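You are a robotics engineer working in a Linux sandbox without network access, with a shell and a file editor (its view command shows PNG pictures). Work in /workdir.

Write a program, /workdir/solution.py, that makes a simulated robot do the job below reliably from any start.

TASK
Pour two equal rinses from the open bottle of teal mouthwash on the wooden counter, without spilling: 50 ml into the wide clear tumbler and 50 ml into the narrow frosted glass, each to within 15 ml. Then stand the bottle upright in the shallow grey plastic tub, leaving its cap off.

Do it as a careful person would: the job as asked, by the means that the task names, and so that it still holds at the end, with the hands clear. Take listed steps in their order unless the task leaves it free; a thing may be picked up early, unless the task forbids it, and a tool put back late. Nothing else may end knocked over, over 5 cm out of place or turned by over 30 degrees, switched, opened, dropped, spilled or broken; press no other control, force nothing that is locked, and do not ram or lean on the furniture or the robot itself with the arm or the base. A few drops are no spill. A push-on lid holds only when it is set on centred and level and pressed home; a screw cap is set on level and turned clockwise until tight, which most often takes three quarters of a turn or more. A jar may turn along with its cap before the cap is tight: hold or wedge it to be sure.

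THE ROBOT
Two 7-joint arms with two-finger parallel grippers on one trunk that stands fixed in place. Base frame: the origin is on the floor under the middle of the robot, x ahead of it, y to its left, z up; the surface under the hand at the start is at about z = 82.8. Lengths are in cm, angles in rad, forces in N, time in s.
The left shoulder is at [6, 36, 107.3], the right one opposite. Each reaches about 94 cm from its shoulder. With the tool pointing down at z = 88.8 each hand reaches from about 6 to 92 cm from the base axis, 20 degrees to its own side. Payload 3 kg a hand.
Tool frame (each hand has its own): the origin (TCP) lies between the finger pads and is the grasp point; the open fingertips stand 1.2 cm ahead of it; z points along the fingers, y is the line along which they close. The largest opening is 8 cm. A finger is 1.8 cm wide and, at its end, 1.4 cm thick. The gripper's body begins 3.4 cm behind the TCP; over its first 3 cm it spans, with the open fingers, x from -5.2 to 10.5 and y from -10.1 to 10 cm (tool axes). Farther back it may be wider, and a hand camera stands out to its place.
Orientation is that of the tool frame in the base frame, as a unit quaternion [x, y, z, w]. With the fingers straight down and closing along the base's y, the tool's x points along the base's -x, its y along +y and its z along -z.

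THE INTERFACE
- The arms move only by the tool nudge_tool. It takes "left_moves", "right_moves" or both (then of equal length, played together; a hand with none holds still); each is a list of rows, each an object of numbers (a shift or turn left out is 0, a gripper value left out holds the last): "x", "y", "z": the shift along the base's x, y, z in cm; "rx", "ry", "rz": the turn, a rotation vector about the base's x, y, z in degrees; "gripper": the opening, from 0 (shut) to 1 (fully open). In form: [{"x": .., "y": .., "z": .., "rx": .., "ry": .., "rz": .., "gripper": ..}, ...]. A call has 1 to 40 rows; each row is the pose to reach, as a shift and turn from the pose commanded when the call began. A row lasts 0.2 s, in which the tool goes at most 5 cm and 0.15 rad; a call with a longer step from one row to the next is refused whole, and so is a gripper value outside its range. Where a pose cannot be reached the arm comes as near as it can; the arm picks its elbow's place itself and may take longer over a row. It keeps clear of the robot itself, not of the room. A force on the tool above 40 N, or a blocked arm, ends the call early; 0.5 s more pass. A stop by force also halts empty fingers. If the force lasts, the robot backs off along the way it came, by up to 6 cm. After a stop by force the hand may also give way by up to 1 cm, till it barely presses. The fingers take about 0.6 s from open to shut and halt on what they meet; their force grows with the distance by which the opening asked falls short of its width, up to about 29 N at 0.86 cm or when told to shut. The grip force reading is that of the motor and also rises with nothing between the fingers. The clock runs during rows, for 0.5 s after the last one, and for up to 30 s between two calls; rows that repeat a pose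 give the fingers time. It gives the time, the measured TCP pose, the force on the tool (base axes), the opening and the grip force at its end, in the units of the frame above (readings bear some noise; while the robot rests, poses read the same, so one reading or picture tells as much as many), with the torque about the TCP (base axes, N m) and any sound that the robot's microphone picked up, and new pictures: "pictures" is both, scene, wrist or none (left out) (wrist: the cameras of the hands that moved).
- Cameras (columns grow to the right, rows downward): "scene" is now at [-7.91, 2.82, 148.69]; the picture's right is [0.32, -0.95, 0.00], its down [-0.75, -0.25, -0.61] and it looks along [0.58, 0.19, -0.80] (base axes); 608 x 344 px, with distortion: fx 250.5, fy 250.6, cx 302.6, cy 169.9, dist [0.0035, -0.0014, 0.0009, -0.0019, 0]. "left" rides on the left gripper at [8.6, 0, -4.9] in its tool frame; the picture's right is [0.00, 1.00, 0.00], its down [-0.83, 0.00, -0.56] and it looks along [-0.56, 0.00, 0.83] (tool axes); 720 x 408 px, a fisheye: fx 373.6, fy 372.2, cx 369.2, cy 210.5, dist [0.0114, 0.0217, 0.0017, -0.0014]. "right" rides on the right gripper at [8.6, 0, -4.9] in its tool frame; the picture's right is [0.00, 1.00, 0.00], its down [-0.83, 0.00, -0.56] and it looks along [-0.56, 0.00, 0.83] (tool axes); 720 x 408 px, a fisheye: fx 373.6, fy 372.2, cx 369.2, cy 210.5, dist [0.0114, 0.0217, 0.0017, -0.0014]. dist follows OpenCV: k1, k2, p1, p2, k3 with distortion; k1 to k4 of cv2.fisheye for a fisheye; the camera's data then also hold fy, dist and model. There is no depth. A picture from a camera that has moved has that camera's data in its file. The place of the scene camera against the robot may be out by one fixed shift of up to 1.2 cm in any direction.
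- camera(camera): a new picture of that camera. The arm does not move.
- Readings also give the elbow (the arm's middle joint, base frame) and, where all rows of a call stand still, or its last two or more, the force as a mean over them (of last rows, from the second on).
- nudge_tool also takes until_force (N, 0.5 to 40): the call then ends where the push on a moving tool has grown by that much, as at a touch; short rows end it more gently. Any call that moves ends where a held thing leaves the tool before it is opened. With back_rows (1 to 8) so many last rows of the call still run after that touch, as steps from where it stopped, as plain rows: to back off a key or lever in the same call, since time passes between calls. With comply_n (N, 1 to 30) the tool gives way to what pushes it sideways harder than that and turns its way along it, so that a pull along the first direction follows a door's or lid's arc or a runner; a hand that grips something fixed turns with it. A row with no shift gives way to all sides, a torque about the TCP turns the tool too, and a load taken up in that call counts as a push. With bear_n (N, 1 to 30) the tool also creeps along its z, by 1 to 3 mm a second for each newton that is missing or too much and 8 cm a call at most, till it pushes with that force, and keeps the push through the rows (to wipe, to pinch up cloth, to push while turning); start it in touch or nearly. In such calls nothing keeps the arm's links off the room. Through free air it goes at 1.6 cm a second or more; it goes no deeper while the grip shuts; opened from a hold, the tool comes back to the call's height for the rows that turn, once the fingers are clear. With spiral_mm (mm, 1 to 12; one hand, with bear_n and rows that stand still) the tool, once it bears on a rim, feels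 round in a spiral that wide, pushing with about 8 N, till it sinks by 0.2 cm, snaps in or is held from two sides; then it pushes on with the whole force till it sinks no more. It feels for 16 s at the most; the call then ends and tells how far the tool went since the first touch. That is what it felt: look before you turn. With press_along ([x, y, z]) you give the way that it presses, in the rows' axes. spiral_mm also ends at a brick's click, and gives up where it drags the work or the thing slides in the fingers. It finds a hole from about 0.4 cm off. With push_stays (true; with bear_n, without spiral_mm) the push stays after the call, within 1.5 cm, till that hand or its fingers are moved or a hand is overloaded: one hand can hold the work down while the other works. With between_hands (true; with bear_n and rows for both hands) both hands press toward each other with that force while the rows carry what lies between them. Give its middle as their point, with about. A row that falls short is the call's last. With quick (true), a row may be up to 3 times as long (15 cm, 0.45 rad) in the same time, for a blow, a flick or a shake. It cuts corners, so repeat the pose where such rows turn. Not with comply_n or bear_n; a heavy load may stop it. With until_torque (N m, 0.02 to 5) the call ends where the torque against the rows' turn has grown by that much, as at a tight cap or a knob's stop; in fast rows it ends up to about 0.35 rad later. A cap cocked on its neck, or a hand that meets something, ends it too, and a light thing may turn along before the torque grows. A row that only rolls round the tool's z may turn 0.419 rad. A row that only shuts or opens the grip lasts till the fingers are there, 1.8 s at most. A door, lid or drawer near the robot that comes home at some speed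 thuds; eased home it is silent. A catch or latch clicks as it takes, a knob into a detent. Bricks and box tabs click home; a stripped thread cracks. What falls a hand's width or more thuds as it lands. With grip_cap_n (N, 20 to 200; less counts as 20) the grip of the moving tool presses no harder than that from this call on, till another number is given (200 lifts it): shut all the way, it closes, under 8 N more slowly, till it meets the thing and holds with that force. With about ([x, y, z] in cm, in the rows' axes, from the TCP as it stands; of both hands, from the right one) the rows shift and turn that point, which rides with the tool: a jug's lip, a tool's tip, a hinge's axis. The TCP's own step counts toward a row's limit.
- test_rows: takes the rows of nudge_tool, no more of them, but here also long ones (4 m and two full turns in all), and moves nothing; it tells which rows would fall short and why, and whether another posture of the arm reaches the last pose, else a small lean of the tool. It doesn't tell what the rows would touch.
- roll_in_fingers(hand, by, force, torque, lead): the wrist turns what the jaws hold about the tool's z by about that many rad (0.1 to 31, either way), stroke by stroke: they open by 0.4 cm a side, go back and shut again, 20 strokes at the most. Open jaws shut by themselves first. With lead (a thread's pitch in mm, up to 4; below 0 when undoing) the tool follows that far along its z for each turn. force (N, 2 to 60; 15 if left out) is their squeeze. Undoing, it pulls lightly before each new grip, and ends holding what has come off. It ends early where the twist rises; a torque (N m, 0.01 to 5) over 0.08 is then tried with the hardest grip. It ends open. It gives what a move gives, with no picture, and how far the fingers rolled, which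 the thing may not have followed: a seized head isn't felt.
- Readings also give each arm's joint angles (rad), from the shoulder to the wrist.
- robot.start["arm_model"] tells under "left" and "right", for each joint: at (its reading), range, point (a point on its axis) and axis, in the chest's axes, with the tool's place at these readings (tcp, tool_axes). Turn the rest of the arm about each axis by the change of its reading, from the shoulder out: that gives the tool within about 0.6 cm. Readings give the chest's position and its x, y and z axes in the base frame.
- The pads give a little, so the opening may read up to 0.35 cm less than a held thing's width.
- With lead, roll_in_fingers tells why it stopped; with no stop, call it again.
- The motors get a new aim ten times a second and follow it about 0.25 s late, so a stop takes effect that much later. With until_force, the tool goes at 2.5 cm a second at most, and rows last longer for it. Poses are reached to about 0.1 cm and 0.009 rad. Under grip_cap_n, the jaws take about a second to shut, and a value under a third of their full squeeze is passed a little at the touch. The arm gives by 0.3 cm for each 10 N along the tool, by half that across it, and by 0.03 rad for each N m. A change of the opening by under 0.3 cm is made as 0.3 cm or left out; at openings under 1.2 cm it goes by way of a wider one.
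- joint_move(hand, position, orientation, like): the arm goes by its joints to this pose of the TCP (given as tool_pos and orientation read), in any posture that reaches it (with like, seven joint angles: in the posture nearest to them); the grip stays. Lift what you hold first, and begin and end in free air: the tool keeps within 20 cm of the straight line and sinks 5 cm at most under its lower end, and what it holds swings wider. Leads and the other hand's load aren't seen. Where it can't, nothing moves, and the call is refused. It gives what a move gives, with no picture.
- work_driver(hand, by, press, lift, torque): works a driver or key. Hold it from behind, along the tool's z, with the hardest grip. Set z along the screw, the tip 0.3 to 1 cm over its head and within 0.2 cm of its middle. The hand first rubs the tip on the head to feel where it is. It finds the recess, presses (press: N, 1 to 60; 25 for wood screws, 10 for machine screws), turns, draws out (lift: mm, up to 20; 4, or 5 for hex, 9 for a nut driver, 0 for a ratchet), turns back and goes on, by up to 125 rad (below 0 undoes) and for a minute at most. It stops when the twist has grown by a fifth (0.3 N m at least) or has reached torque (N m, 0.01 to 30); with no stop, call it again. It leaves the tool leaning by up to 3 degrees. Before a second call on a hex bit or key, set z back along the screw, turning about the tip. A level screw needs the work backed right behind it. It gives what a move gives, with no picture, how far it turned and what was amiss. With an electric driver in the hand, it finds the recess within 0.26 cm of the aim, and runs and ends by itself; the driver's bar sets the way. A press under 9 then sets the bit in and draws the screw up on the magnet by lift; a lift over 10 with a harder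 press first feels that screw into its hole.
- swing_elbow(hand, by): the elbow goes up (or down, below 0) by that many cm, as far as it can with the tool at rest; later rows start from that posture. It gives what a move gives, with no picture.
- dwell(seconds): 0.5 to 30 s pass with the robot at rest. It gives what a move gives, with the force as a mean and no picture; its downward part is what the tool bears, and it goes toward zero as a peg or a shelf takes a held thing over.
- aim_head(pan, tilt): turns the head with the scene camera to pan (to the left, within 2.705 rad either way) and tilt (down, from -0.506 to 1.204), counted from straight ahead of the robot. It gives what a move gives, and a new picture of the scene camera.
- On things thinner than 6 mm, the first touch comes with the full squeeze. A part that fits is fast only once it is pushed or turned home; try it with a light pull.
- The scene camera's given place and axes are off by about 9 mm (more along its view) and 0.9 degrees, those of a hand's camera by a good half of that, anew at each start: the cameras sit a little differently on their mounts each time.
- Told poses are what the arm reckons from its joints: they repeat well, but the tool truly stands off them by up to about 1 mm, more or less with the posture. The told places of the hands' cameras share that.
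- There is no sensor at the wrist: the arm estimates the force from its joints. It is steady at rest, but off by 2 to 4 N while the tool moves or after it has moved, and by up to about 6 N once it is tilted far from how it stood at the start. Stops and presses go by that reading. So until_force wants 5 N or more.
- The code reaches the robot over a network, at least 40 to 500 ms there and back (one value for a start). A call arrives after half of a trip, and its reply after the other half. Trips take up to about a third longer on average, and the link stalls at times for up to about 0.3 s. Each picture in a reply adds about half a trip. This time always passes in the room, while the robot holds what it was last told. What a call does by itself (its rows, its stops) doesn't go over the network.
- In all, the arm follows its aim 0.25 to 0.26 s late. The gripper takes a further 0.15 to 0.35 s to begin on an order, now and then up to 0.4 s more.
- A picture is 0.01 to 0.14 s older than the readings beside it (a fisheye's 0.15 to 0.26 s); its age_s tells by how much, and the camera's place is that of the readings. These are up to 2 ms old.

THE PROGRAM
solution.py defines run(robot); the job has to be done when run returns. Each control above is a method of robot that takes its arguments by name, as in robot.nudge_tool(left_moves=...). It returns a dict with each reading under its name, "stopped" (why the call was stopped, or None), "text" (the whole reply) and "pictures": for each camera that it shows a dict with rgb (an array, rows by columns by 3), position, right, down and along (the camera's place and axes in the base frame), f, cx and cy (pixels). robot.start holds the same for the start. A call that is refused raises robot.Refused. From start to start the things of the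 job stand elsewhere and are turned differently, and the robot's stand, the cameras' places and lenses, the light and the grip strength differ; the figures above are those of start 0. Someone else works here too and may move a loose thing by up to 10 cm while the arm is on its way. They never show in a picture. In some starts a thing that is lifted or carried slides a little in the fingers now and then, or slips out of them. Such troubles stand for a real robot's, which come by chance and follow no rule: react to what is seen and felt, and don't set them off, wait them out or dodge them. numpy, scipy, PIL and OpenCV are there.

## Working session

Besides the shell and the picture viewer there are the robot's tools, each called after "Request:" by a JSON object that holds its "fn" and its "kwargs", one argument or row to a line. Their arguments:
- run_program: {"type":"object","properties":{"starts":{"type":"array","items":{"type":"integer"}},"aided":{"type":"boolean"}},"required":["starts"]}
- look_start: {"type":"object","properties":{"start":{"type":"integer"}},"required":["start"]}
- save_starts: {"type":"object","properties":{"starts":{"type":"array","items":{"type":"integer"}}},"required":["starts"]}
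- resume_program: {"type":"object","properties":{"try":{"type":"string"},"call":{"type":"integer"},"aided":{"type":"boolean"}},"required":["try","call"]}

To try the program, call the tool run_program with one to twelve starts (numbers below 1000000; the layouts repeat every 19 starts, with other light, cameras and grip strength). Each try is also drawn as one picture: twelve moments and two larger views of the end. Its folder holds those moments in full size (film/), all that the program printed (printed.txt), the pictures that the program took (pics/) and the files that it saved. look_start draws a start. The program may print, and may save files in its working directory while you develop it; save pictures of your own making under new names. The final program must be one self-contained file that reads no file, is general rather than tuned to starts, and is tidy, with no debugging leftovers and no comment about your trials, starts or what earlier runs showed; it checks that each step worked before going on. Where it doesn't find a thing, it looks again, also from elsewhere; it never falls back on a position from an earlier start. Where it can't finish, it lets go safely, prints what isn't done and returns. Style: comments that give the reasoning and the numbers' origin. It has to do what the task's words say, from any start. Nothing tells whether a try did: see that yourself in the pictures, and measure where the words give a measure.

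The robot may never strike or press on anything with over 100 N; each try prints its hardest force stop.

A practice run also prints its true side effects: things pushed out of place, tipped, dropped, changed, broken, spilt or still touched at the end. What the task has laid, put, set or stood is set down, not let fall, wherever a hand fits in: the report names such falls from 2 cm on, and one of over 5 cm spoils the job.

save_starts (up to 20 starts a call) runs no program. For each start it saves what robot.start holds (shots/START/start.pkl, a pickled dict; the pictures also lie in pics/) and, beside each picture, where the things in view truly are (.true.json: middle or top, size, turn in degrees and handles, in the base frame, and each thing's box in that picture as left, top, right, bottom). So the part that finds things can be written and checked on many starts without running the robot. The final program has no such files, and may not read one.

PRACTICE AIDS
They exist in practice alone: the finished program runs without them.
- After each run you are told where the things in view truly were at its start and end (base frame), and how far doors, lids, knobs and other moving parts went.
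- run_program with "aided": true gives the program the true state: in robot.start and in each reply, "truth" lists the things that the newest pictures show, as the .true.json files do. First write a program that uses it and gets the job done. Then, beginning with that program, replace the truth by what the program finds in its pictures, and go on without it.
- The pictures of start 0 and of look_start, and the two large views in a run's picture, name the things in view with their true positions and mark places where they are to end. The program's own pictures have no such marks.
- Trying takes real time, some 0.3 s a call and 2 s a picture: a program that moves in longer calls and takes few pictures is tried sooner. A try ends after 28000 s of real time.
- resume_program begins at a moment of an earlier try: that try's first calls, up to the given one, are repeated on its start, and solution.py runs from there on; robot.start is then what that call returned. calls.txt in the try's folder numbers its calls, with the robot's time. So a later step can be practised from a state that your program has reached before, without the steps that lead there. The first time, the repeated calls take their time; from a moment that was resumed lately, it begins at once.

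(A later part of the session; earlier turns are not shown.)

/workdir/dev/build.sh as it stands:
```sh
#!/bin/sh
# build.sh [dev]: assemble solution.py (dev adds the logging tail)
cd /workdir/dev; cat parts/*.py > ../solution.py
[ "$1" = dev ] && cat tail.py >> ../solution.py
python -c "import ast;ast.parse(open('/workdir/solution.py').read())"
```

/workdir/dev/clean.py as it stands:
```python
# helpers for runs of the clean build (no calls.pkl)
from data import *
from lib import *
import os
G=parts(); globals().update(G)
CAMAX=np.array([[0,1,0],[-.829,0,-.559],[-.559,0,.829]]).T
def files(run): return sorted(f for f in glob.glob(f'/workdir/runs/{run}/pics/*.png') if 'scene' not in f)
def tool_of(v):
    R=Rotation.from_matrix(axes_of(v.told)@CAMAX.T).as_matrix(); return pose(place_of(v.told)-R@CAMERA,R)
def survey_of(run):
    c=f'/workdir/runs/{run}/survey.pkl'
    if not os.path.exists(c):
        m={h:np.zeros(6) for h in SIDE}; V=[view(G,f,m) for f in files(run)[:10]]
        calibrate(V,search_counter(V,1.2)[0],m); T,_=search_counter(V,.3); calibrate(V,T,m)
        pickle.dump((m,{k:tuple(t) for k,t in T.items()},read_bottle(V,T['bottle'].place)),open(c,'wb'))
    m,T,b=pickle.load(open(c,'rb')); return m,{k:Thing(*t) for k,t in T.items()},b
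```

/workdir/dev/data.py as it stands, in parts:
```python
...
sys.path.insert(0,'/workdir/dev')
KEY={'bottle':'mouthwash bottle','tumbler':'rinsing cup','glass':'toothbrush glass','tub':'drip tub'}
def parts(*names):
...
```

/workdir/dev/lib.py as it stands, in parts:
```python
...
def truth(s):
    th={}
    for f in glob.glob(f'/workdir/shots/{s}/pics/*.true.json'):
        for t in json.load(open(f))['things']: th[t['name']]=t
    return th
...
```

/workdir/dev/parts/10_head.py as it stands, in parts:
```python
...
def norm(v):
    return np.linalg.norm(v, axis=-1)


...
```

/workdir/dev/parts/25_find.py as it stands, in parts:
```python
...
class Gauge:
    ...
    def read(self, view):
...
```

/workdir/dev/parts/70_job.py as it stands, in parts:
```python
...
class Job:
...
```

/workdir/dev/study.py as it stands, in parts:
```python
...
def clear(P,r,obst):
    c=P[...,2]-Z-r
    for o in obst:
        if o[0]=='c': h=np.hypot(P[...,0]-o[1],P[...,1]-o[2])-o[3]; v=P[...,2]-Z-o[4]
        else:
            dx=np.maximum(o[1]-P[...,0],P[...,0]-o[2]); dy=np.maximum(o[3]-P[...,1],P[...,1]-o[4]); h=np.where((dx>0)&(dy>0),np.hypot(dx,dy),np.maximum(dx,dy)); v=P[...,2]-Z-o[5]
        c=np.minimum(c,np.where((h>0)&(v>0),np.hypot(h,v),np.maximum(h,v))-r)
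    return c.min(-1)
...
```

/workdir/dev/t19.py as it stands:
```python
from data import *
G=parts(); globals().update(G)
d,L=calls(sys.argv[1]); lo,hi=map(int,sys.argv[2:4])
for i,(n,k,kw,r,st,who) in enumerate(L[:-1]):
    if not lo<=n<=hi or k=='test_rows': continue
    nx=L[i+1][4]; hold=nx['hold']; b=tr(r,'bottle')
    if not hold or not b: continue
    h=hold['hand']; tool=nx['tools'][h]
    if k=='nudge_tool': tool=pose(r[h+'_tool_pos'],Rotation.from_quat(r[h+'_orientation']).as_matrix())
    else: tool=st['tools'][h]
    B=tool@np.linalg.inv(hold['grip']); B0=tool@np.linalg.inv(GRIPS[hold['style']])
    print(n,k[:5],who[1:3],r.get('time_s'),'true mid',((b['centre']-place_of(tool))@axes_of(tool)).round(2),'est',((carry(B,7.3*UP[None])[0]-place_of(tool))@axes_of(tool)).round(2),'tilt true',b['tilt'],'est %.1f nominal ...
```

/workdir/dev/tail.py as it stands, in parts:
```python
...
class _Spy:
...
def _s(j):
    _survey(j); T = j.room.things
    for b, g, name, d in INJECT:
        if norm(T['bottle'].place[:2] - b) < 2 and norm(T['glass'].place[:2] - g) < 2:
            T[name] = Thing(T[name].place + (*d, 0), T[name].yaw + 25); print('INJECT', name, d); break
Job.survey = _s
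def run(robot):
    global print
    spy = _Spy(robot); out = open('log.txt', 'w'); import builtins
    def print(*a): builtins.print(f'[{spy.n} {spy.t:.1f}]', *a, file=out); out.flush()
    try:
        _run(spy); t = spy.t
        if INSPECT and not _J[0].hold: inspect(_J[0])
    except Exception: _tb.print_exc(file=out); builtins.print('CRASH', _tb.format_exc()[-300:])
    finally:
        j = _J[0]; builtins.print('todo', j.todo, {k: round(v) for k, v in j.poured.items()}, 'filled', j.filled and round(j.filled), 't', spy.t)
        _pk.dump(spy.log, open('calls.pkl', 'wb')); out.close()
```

View /tmp/m.png

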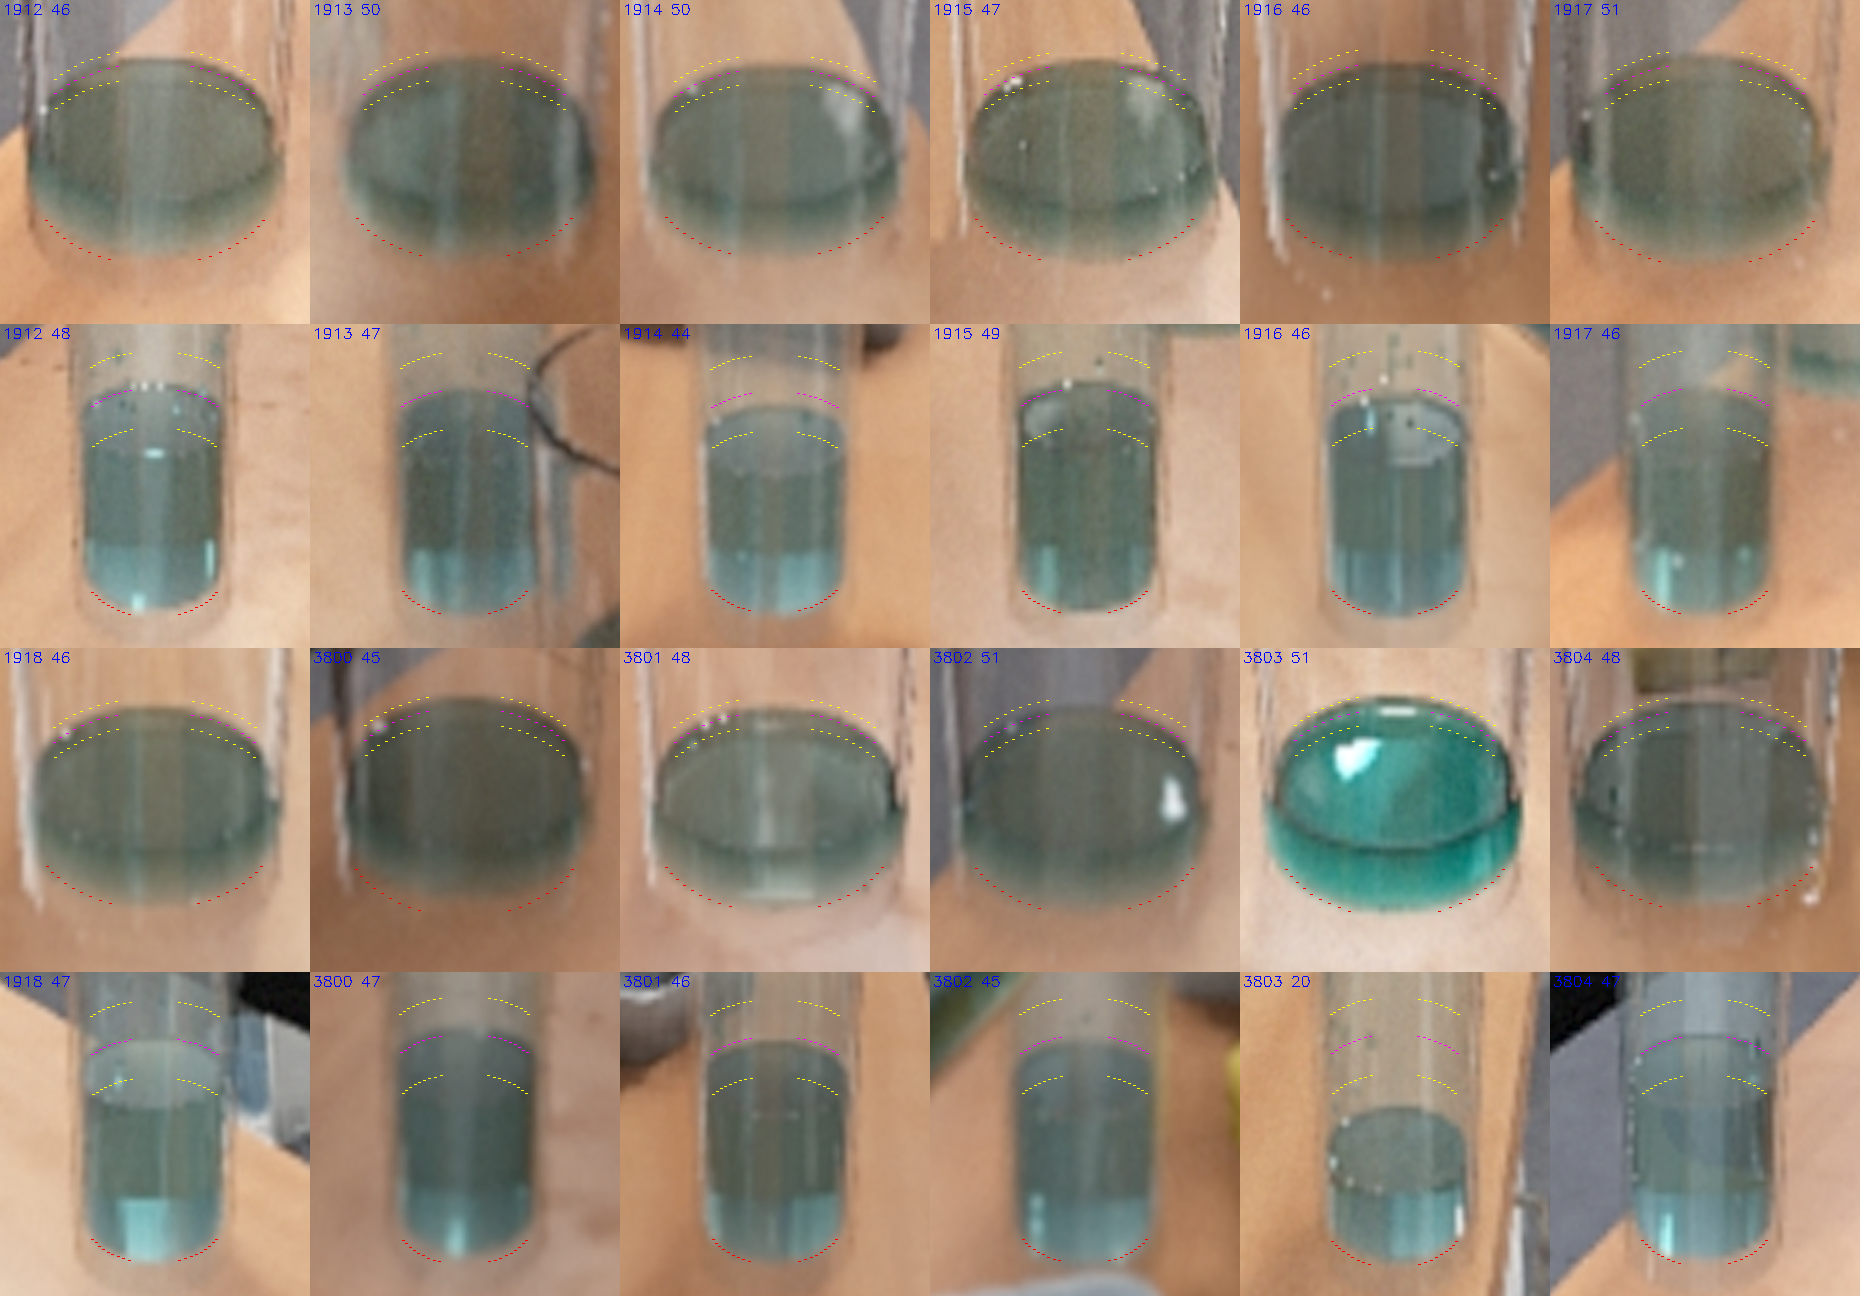

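```bash
cd /workdir/dev
python - <<'E'
import pickle
from data import *
for s in (5,6): print(s,[(k,v['centre']) for k,v in __import__('lib').truth(s).items() if 'bottle' in k and 'mouth' in k or 'toothbrush glass' in k])
s=open('tail.py').read()
s=s.replace("def run(robot):\n    global print","""_FORCE = {}
def _s2(j):
    _s(j); b = j.room.things['bottle'].place[:2]
    if norm(b - FORCE_STALL) < 2: j.filled += 100; _FORCE['stall'] = 1; print('FORCE stall')
    if norm(b - FORCE_LOST) < 2: _FORCE['lost'] = 1
Job.survey = _s2
_rec = Job.recover
def _r(j, sb):
    if 'fill up' in str(sb) and _FORCE.pop('stall', 0): j.filled -= 100; j.marks.clear()
    return _rec(j, sb)
Job.recover = _r
_trk = Job.track
def _t(j, view=None):
    v = _trk(j, view)
    if j.poured['glass'] > 12 and _FORCE.pop('lost', 0): j.hold.out_of_sight = True
    if j.hold.out_of_sight and not hasattr(j.hold, 'told'): j.hold.told = 1; print('OUT OF SIGHT', j.hold.seen - j.hold.first)
    return v
Job.track = _t
FORCE_STALL, FORCE_LOST = (0, 0), (0, 0)
def run(robot):
    global print""")
open('tail.py','w').write(s)
E
```

```text
5 [('mouthwash bottle', [64.7, -32.6, 90.1]), ('toothbrush glass', [55.2, -9.2, 88.1])]
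6 [('mouthwash bottle', [58.4, -18.9, 90.1]), ('toothbrush glass', [76.5, -8.5, 88.1])]
```

```bash
cd /workdir/dev; sed -i 's/^FORCE_STALL, FORCE_LOST = .*/FORCE_STALL, FORCE_LOST = (64.7, -32.6), (58.4, -18.9)/' tail.py; ./build.sh dev
```

```text
(no output)
```

Request:
{"fn": "run_program", "kwargs": {
  "starts": [3803,5,6,2,7,60],
  "aided": true
}}

```text
start 3803: the program ran to its end; ended at 196 s after 107 calls; force stops 0; side effects: mouthwash tipped; spilled 89 ml or g; mouthwash was dropped, not set down; something was spilt; picture: runs/018_start3803/film.png
truly, at the start (base frame, cm): mouthwash bottle middle [68.5, -15.1, 90.1], turned -110.0 degrees; rinsing cup middle [62.3, 0.2, 87.4], turned 103.0 degrees; toothbrush glass middle [49.8, -8.0, 88.1], turned -30.0 degrees; drip tub middle [90.1, -13.3, 84.2], turned 89.0 degrees; soap dispenser pump middle [88.8, 22.0, 98.8], slid to -0.0 (shut 0.0, open 1.4); ultraviolet box start button middle [76.3, 34.0, 86.1], slid to -0.0 (shut 0.0, open 0.3); cleaning sponge middle [80.0, 19.0, 84.3]; soap dispenser middle [90.0, 22.0, 89.5], turned -90.0 degrees; ultraviolet box lid middle [83.4, 42.0, 88.5], turned to -0.0 degrees (shut 0.0, open 100.0); ultraviolet box middle [81.6, 42.0, 85.3], turned -90.0 degrees; basin plug middle [90.0, 12.0, 84.1], turned -90.0 degrees
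truly, at the end (base frame, cm): mouthwash bottle middle [55.4, 5.1, 84.9], turned 155.0 degrees; rinsing cup middle [62.2, 0.1, 87.4], turned 105.0 degrees; toothbrush glass middle [49.8, -8.0, 88.1], turned -30.0 degrees; drip tub middle [90.1, -13.3, 84.2], turned 89.0 degrees
truly, parts that move: soap dispenser pump slides from 0 (shut) to 14 (open) mm: -0 at the start, -0 to -0 on the way, -0 at the end; ultraviolet box start button slides from 0 (shut) to 3 (open) mm: -0 at the start, -0 to -0 on the way, -0 at the end; ultraviolet box lid turns from 0 (shut) to 100 (open) degrees: -0 at the start, -0 to -0 on the way, -0 at the end; top vanity drawer slides from 0 (shut) to 350 (open) mm: 0 at the start, 0 to 0 on the way, 0 at the end
todo ['tumbler', 'glass', 'tub'] {'tumbler': 0, 'glass': 0} filled 193 t 195.8

start 5: the program ran to its end; ended at 326 s after 215 calls; force stops 0; side effects: none; picture: runs/018_start5/film.png
truly, at the start (base frame, cm): mouthwash bottle middle [64.7, -32.6, 90.1], turned 13.0 degrees; rinsing cup middle [56.8, 1.0, 87.4], turned 118.0 degrees; toothbrush glass middle [55.2, -9.2, 88.1], turned 25.0 degrees; drip tub middle [59.4, -18.0, 84.2], turned 89.0 degrees; soap dispenser pump middle [88.8, 17.0, 98.8], slid to -0.0 (shut 0.0, open 1.4); cleaning sponge middle [80.0, 14.0, 84.3]; ultraviolet box start button middle [76.3, 29.0, 86.1], slid to -0.0 (shut 0.0, open 0.3)
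truly, at the end (base frame, cm): mouthwash bottle middle [59.4, -17.7, 90.5], turned -6.0 degrees; rinsing cup middle [56.8, 1.0, 87.4], turned 118.0 degrees; toothbrush glass middle [55.2, -9.2, 88.1], turned 25.0 degrees; drip tub middle [59.4, -18.0, 84.2], turned 89.0 degrees
truly, parts that move: soap dispenser pump slides from 0 (shut) to 14 (open) mm: -0 at the start, -0 to -0 on the way, -0 at the end; ultraviolet box start button slides from 0 (shut) to 3 (open) mm: -0 at the start, -0 to -0 on the way, -0 at the end; ultraviolet box lid turns from 0 (shut) to 100 (open) degrees: -0 at the start, -0 to -0 on the way, -0 at the end; top vanity drawer slides from 0 (shut) to 350 (open) mm: 0 at the start, 0 to 0 on the way, 0 at the end; basin tap lever turns from 0 (shut) to 26 (open) degrees: -0 at the start, -0 to -0 on the way, -0 at the end; battery charger power switch turns from 0 (shut) to 12 (open) degrees: -0 at the start, -0 to -0 on the way, -0 at the end; battery tester test button slides from 0 (shut) to 3 (open) mm: -0 at the start, -0 to -0 on the way, -0 at the end
todo [] {'tumbler': 48, 'glass': 49} filled 182 t 326.2

start 6: the program ran to its end; ended at 372 s after 227 calls; force stops 0; side effects: none; picture: runs/018_start6/film.png
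truly, at the start (base frame, cm): mouthwash bottle middle [58.4, -18.9, 90.1], turned -65.0 degrees; rinsing cup middle [71.2, 7.6, 87.4], turned 84.0 degrees; toothbrush glass middle [76.5, -8.5, 88.1], turned 98.0 degrees; drip tub middle [75.7, -23.1, 84.2], turned 29.0 degrees
truly, at the end (base frame, cm): mouthwash bottle middle [75.7, -22.8, 90.5], turned -66.0 degrees; rinsing cup middle [71.2, 7.6, 87.4], turned 84.0 degrees; toothbrush glass middle [76.5, -8.5, 88.1], turned 98.0 degrees; drip tub middle [75.7, -23.1, 84.2], turned 29.0 degrees
truly, parts that move: soap dispenser pump slides from 0 (shut) to 14 (open) mm: -0 at the start, -0 to -0 on the way, -0 at the end; ultraviolet box start button slides from 0 (shut) to 3 (open) mm: -0 at the start, -0 to -0 on the way, -0 at the end; ultraviolet box lid turns from 0 (shut) to 100 (open) degrees: -0 at the start, -0 to -0 on the way, -0 at the end; top vanity drawer slides from 0 (shut) to 350 (open) mm: 0 at the start, 0 to 0 on the way, 0 at the end; middle vanity drawer slides from 0 (shut) to 350 (open) mm: 0 at the start, 0 to 0 on the way, 0 at the end; battery charger power switch turns from 0 (shut) to 12 (open) degrees: -0 at the start, -0 to -0 on the way, -0 at the end; battery tester test button slides from 0 (shut) to 3 (open) mm: -0 at the start, -0 to -0 on the way, -0 at the end; top right bench drawer slides from 0 (shut) to 380 (open) mm: 0 at the start, 0 to 0 on the way, 0 at the end
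todo [] {'tumbler': 48, 'glass': 50} filled 192 t 372.2

start 2: the program ran to its end; ended at 254 s after 158 calls; force stops 0; side effects: none; picture: runs/018_start2/film.png
truly, at the start (base frame, cm): mouthwash bottle middle [79.9, -16.7, 90.1], turned 21.0 degrees; rinsing cup middle [55.3, 25.6, 87.4], turned 172.0 degrees; toothbrush glass middle [76.4, 22.5, 88.1], turned -135.0 degrees; drip tub middle [71.0, 11.9, 84.2], turned -77.0 degrees; ultraviolet box start button middle [81.3, 39.0, 86.1], slid to -0.0 (shut 0.0, open 0.3)
truly, at the end (base frame, cm): mouthwash bottle middle [70.5, 11.9, 90.5], turned -162.0 degrees; rinsing cup middle [55.3, 25.6, 87.4], turned 172.0 degrees; toothbrush glass middle [76.4, 22.5, 88.1], turned -135.0 degrees; drip tub middle [71.0, 11.9, 84.2], turned -77.0 degrees
truly, parts that move: ultraviolet box start button slides from 0 (shut) to 3 (open) mm: -0 at the start, -0 to -0 on the way, -0 at the end; soap dispenser pump slides from 0 (shut) to 14 (open) mm: -0 at the start, -0 to -0 on the way, -0 at the end; top vanity drawer slides from 0 (shut) to 350 (open) mm: 0 at the start, 0 to 0 on the way, 0 at the end; basin tap lever turns from 0 (shut) to 26 (open) degrees: -0 at the start, -0 to -0 on the way, -0 at the end; ultraviolet box lid turns from 0 (shut) to 100 (open) degrees: -0 at the start, -0 to -0 on the way, -0 at the end; top right bench drawer slides from 0 (shut) to 380 (open) mm: 0 at the start, 0 to 0 on the way, 0 at the end; battery tester test button slides from 0 (shut) to 3 (open) mm: -0 at the start, -0 to -0 on the way, -0 at the end
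todo [] {'tumbler': 50, 'glass': 46} filled 193 t 253.9

start 7: the program ran to its end; ended at 229 s after 117 calls; force stops 0; side effects: none; picture: runs/018_start7/film.png
truly, at the start (base frame, cm): mouthwash bottle middle [51.6, 7.2, 90.1], turned -173.0 degrees; rinsing cup middle [50.6, 20.2, 87.4], turned -90.0 degrees; toothbrush glass middle [65.3, 10.6, 88.1], turned 163.0 degrees; drip tub middle [63.7, -18.4, 84.2], turned 21.0 degrees; soap dispenser pump middle [88.8, 27.0, 98.8], slid to -0.0 (shut 0.0, open 1.4); ultraviolet box start button middle [76.3, 39.0, 86.1], slid to -0.0 (shut 0.0, open 0.3); ultraviolet box lid middle [83.4, 47.0, 88.5], turned to -0.0 degrees (shut 0.0, open 100.0); cleaning sponge middle [80.0, 24.0, 84.3]; ultraviolet box middle [81.6, 47.0, 85.3], turned -90.0 degrees; soap dispenser middle [90.0, 27.0, 89.5], turned -90.0 degrees; roll-on deodorant middle [103.0, -25.9, 125.5], turned -98.0 degrees
truly, at the end (base frame, cm): mouthwash bottle middle [63.3, -17.4, 90.5], turned 96.0 degrees; rinsing cup middle [50.6, 20.2, 87.4], turned -90.0 degrees; toothbrush glass middle [65.3, 10.6, 88.1], turned 163.0 degrees; drip tub middle [63.7, -18.4, 84.2], turned 21.0 degrees
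truly, parts that move: soap dispenser pump slides from 0 (shut) to 14 (open) mm: -0 at the start, -0 to -0 on the way, -0 at the end; ultraviolet box start button slides from 0 (shut) to 3 (open) mm: -0 at the start, -0 to -0 on the way, -0 at the end; ultraviolet box lid turns from 0 (shut) to 100 (open) degrees: -0 at the start, -0 to -0 on the way, -0 at the end; top vanity drawer slides from 0 (shut) to 350 (open) mm: 0 at the start, 0 to 0 on the way, 0 at the end; top right bench drawer slides from 0 (shut) to 380 (open) mm: 0 at the start, 0 to 0 on the way, 0 at the end
todo [] {'tumbler': 46, 'glass': 46} filled 192 t 228.7

start 60: the program ran to its end; ended at 250 s after 158 calls; force stops 0; side effects: none; picture: runs/018_start60/film.png
truly, at the start (base frame, cm): mouthwash bottle middle [68.5, -15.1, 90.1], turned -110.0 degrees; rinsing cup middle [62.3, 0.2, 87.4], turned 103.0 degrees; toothbrush glass middle [49.8, -8.0, 88.1], turned -30.0 degrees; drip tub middle [90.1, -13.3, 84.2], turned 89.0 degrees; soap dispenser pump middle [88.8, 22.0, 98.8], slid to -0.0 (shut 0.0, open 1.4); cleaning sponge middle [80.0, 19.0, 84.3]; ultraviolet box start button middle [76.3, 34.0, 86.1], slid to -0.0 (shut 0.0, open 0.3); soap dispenser middle [90.0, 22.0, 89.5], turned -90.0 degrees
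truly, at the end (base frame, cm): mouthwash bottle middle [89.4, -13.1, 90.5], turned 179.0 degrees; rinsing cup middle [62.3, 0.2, 87.4], turned 103.0 degrees; toothbrush glass middle [49.8, -8.0, 88.1], turned -30.0 degrees; drip tub middle [90.1, -13.3, 84.2], turned 89.0 degrees
truly, parts that move: soap dispenser pump slides from 0 (shut) to 14 (open) mm: -0 at the start, -0 to -0 on the way, -0 at the end; ultraviolet box start button slides from 0 (shut) to 3 (open) mm: -0 at the start, -0 to -0 on the way, -0 at the end; ultraviolet box lid turns from 0 (shut) to 100 (open) degrees: -0 at the start, -0 to -0 on the way, -0 at the end; top vanity drawer slides from 0 (shut) to 350 (open) mm: 0 at the start, 0 to 0 on the way, 0 at the end; battery charger power switch turns from 0 (shut) to 12 (open) degrees: -0 at the start, -0 to -0 on the way, -0 at the end; basin tap lever turns from 0 (shut) to 26 (open) degrees: -0 at the start, -0 to -0 on the way, -0 at the end
todo [] {'tumbler': 47, 'glass': 44} filled 192 t 250.4
```

```bash
cd /workdir; ls runs | tail -20; ls runs/018_start3803; wc -l runs/018_start3803/log.txt; cat runs/018_start3803/printed.txt | tail -30
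```

```text
016_start1907
016_start8
017_start1912
017_start1913
017_start1914
017_start1915
017_start1916
017_start1917
017_start1918
017_start3800
017_start3801
017_start3802
017_start3803
017_start3804
018_start2
018_start3803
018_start5
018_start6
018_start60
018_start7
calls.pkl
calls.txt
film
film.png
log.txt
pics
printed.txt
solution.py
13 runs/018_start3803/log.txt
todo ['tumbler', 'glass', 'tub'] {'tumbler': 0, 'glass': 0} filled 193 t 195.8
```

```bash
cd /workdir; cat runs/018_start3803/log.txt | cut -c1-220 | head -120
```

```text
[29 58.8]    TEST (row 6: joint 7 at its end (1 is at the shoulder); short by 1.5 cm and 0.105 rad; another posture of the arm reaches the last pose
[30 58.8]    TEST (row 6: joint 7 at its end (1 is at the shoulder); short by 1.5 cm and 0.105 rad; another posture of the arm reaches the last pose
[43 82.5]    STOP stopped in row 8 (right hand): the force on the tool changed by as much as was a
[54 95.0]    STOP stopped in row 6 (right hand): the held thing left the tool; the commanded pose 
[54 95.0] Setback: the bottle is not in the fingers any more.
[56 96.4] Setback: the bottle is not where it was.
[84 154.8] Stopped: the bottle no longer stands where it was, and was not found near there.
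[84 154.8] Not done: the rinse in the tumbler.
[84 154.8] Not done: the rinse in the glass.
[84 154.8] Not done: the bottle is not in the tub.
[87 159.0] inspect tumbler left
[92 168.8] inspect glass right
[107 195.8] left in bottle 3 76 gone 116
```

```bash
cd /workdir; cat runs/018_start3803/calls.txt | cut -c1-260 | sed -n 28,70p; cd dev; python t19.py 018_start3803 20 80 2>&1 | cut -c1-220
```

```text
28 58.9 s camera
29 63.8 s test_rows
30 63.9 s test_rows
31 64.0 s test_rows
32 69.2 s nudge_tool
33 72.6 s nudge_tool
34 72.8 s camera
35 73.3 s camera
36 74.2 s test_rows
37 75.6 s nudge_tool
38 75.7 s camera
39 77.5 s nudge_tool
40 77.6 s camera
41 79.8 s nudge_tool
42 79.9 s camera
43 82.5 s nudge_tool
44 82.5 s camera
45 84.1 s nudge_tool
46 86.1 s nudge_tool
47 86.2 s camera
48 86.6 s test_rows
49 89.0 s nudge_tool
50 89.1 s camera
51 91.0 s nudge_tool
52 92.7 s nudge_tool
53 92.8 s camera
54 95.0 s nudge_tool
55 96.4 s nudge_tool
56 96.5 s camera
57 96.8 s test_rows
58 102.0 s nudge_tool
59 102.3 s test_rows
60 108.3 s nudge_tool
61 109.9 s nudge_tool
62 110.0 s camera
63 110.2 s test_rows
64 115.4 s nudge_tool
65 117.8 s nudge_tool
66 117.9 s camera
67 118.2 s test_rows
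68 123.6 s nudge_tool
69 123.7 s camera
70 124.0 s test_rows
26 camer ['grasp', 'take'] None true mid [ 0.09 -0.1   1.86] est [0.05 0.   1.75] tilt true 0 est 0.6 nominal 0.6 None None
27 nudge ['follow', 'grasp'] 58.8 true mid [ 0.09 -0.09  1.87] est [0.05 0.   1.75] tilt true 0 est 0.4 nominal 0.4 4.13 43.2
28 camer ['track', '_t'] None true mid [ 0.09 -0.06  1.73] est [ 0.1  -0.01  1.76] tilt true 0 est 0.6 nominal 0.4 None None
32 nudge ['follow', 'travel'] 69.2 true mid [-0.54  0.04  2.72] est [ 0.1  -0.01  1.76] tilt true 16 est 18.9 nominal 19.4 4.14 42.5
33 nudge ['follow', 'travel'] 72.6 true mid [-0.55 -0.06  2.77] est [ 0.1  -0.01  1.76] tilt true 27 est 29.9 nominal 30.4 4.14 43.2
34 camer ['track', '_t'] None true mid [-0.55 -0.06  2.77] est [-0.45 -0.02  2.73] tilt true 27 est 25.9 nominal 30.4 None None
35 camer ['track', '_t'] None true mid [-0.55 -0.06  2.77] est [-0.46 -0.02  2.75] tilt true 27 est 25.7 nominal 30.4 None None
37 nudge ['follow', 'travel'] 75.6 true mid [-0.54  0.03  2.67] est [-0.46 -0.02  2.75] tilt true 1 est 0.3 nominal 4.9 4.14 42.7
38 camer ['track', '_t'] None true mid [-0.61  0.03  2.74] est [-0.45 -0.02  2.77] tilt true 1 est 0.3 nominal 4.9 None None
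39 nudge ['follow', 'move'] 77.5 true mid [-0.55  0.01  3.04] est [-0.45 -0.02  2.77] tilt true 3 est 0.1 nominal 4.7 4.08 42.6
40 camer ['track', '_t'] None true mid [-0.55  0.01  3.04] est [-0.43 -0.03  3.07] tilt true 3 est 1.9 nominal 4.7 None None
41 nudge ['feel', 'set_down'] 79.8 true mid [-0.54 -0.01  3.07] est [-0.43 -0.03  3.07] tilt true 2 est 0.4 nominal 3.1 4.08 43.3
42 camer ['track', '_t'] None true mid [-0.54 -0.01  3.07] est [-0.46 -0.01  3.06] tilt true 2 est 0.7 nominal 3.1 None None
43 nudge ['feel', 'set_down'] 82.5 true mid [-0.6  -0.04  3.04] est [-0.46 -0.01  3.06] tilt true 1 est 0.4 nominal 2.3 4.08 43.3
53 camer ['grasp', 'take'] None true mid [ 0.02 -0.06  1.75] est [ 0.09 -0.    1.78] tilt true 1 est 0.2 nominal 0.2 None None
```

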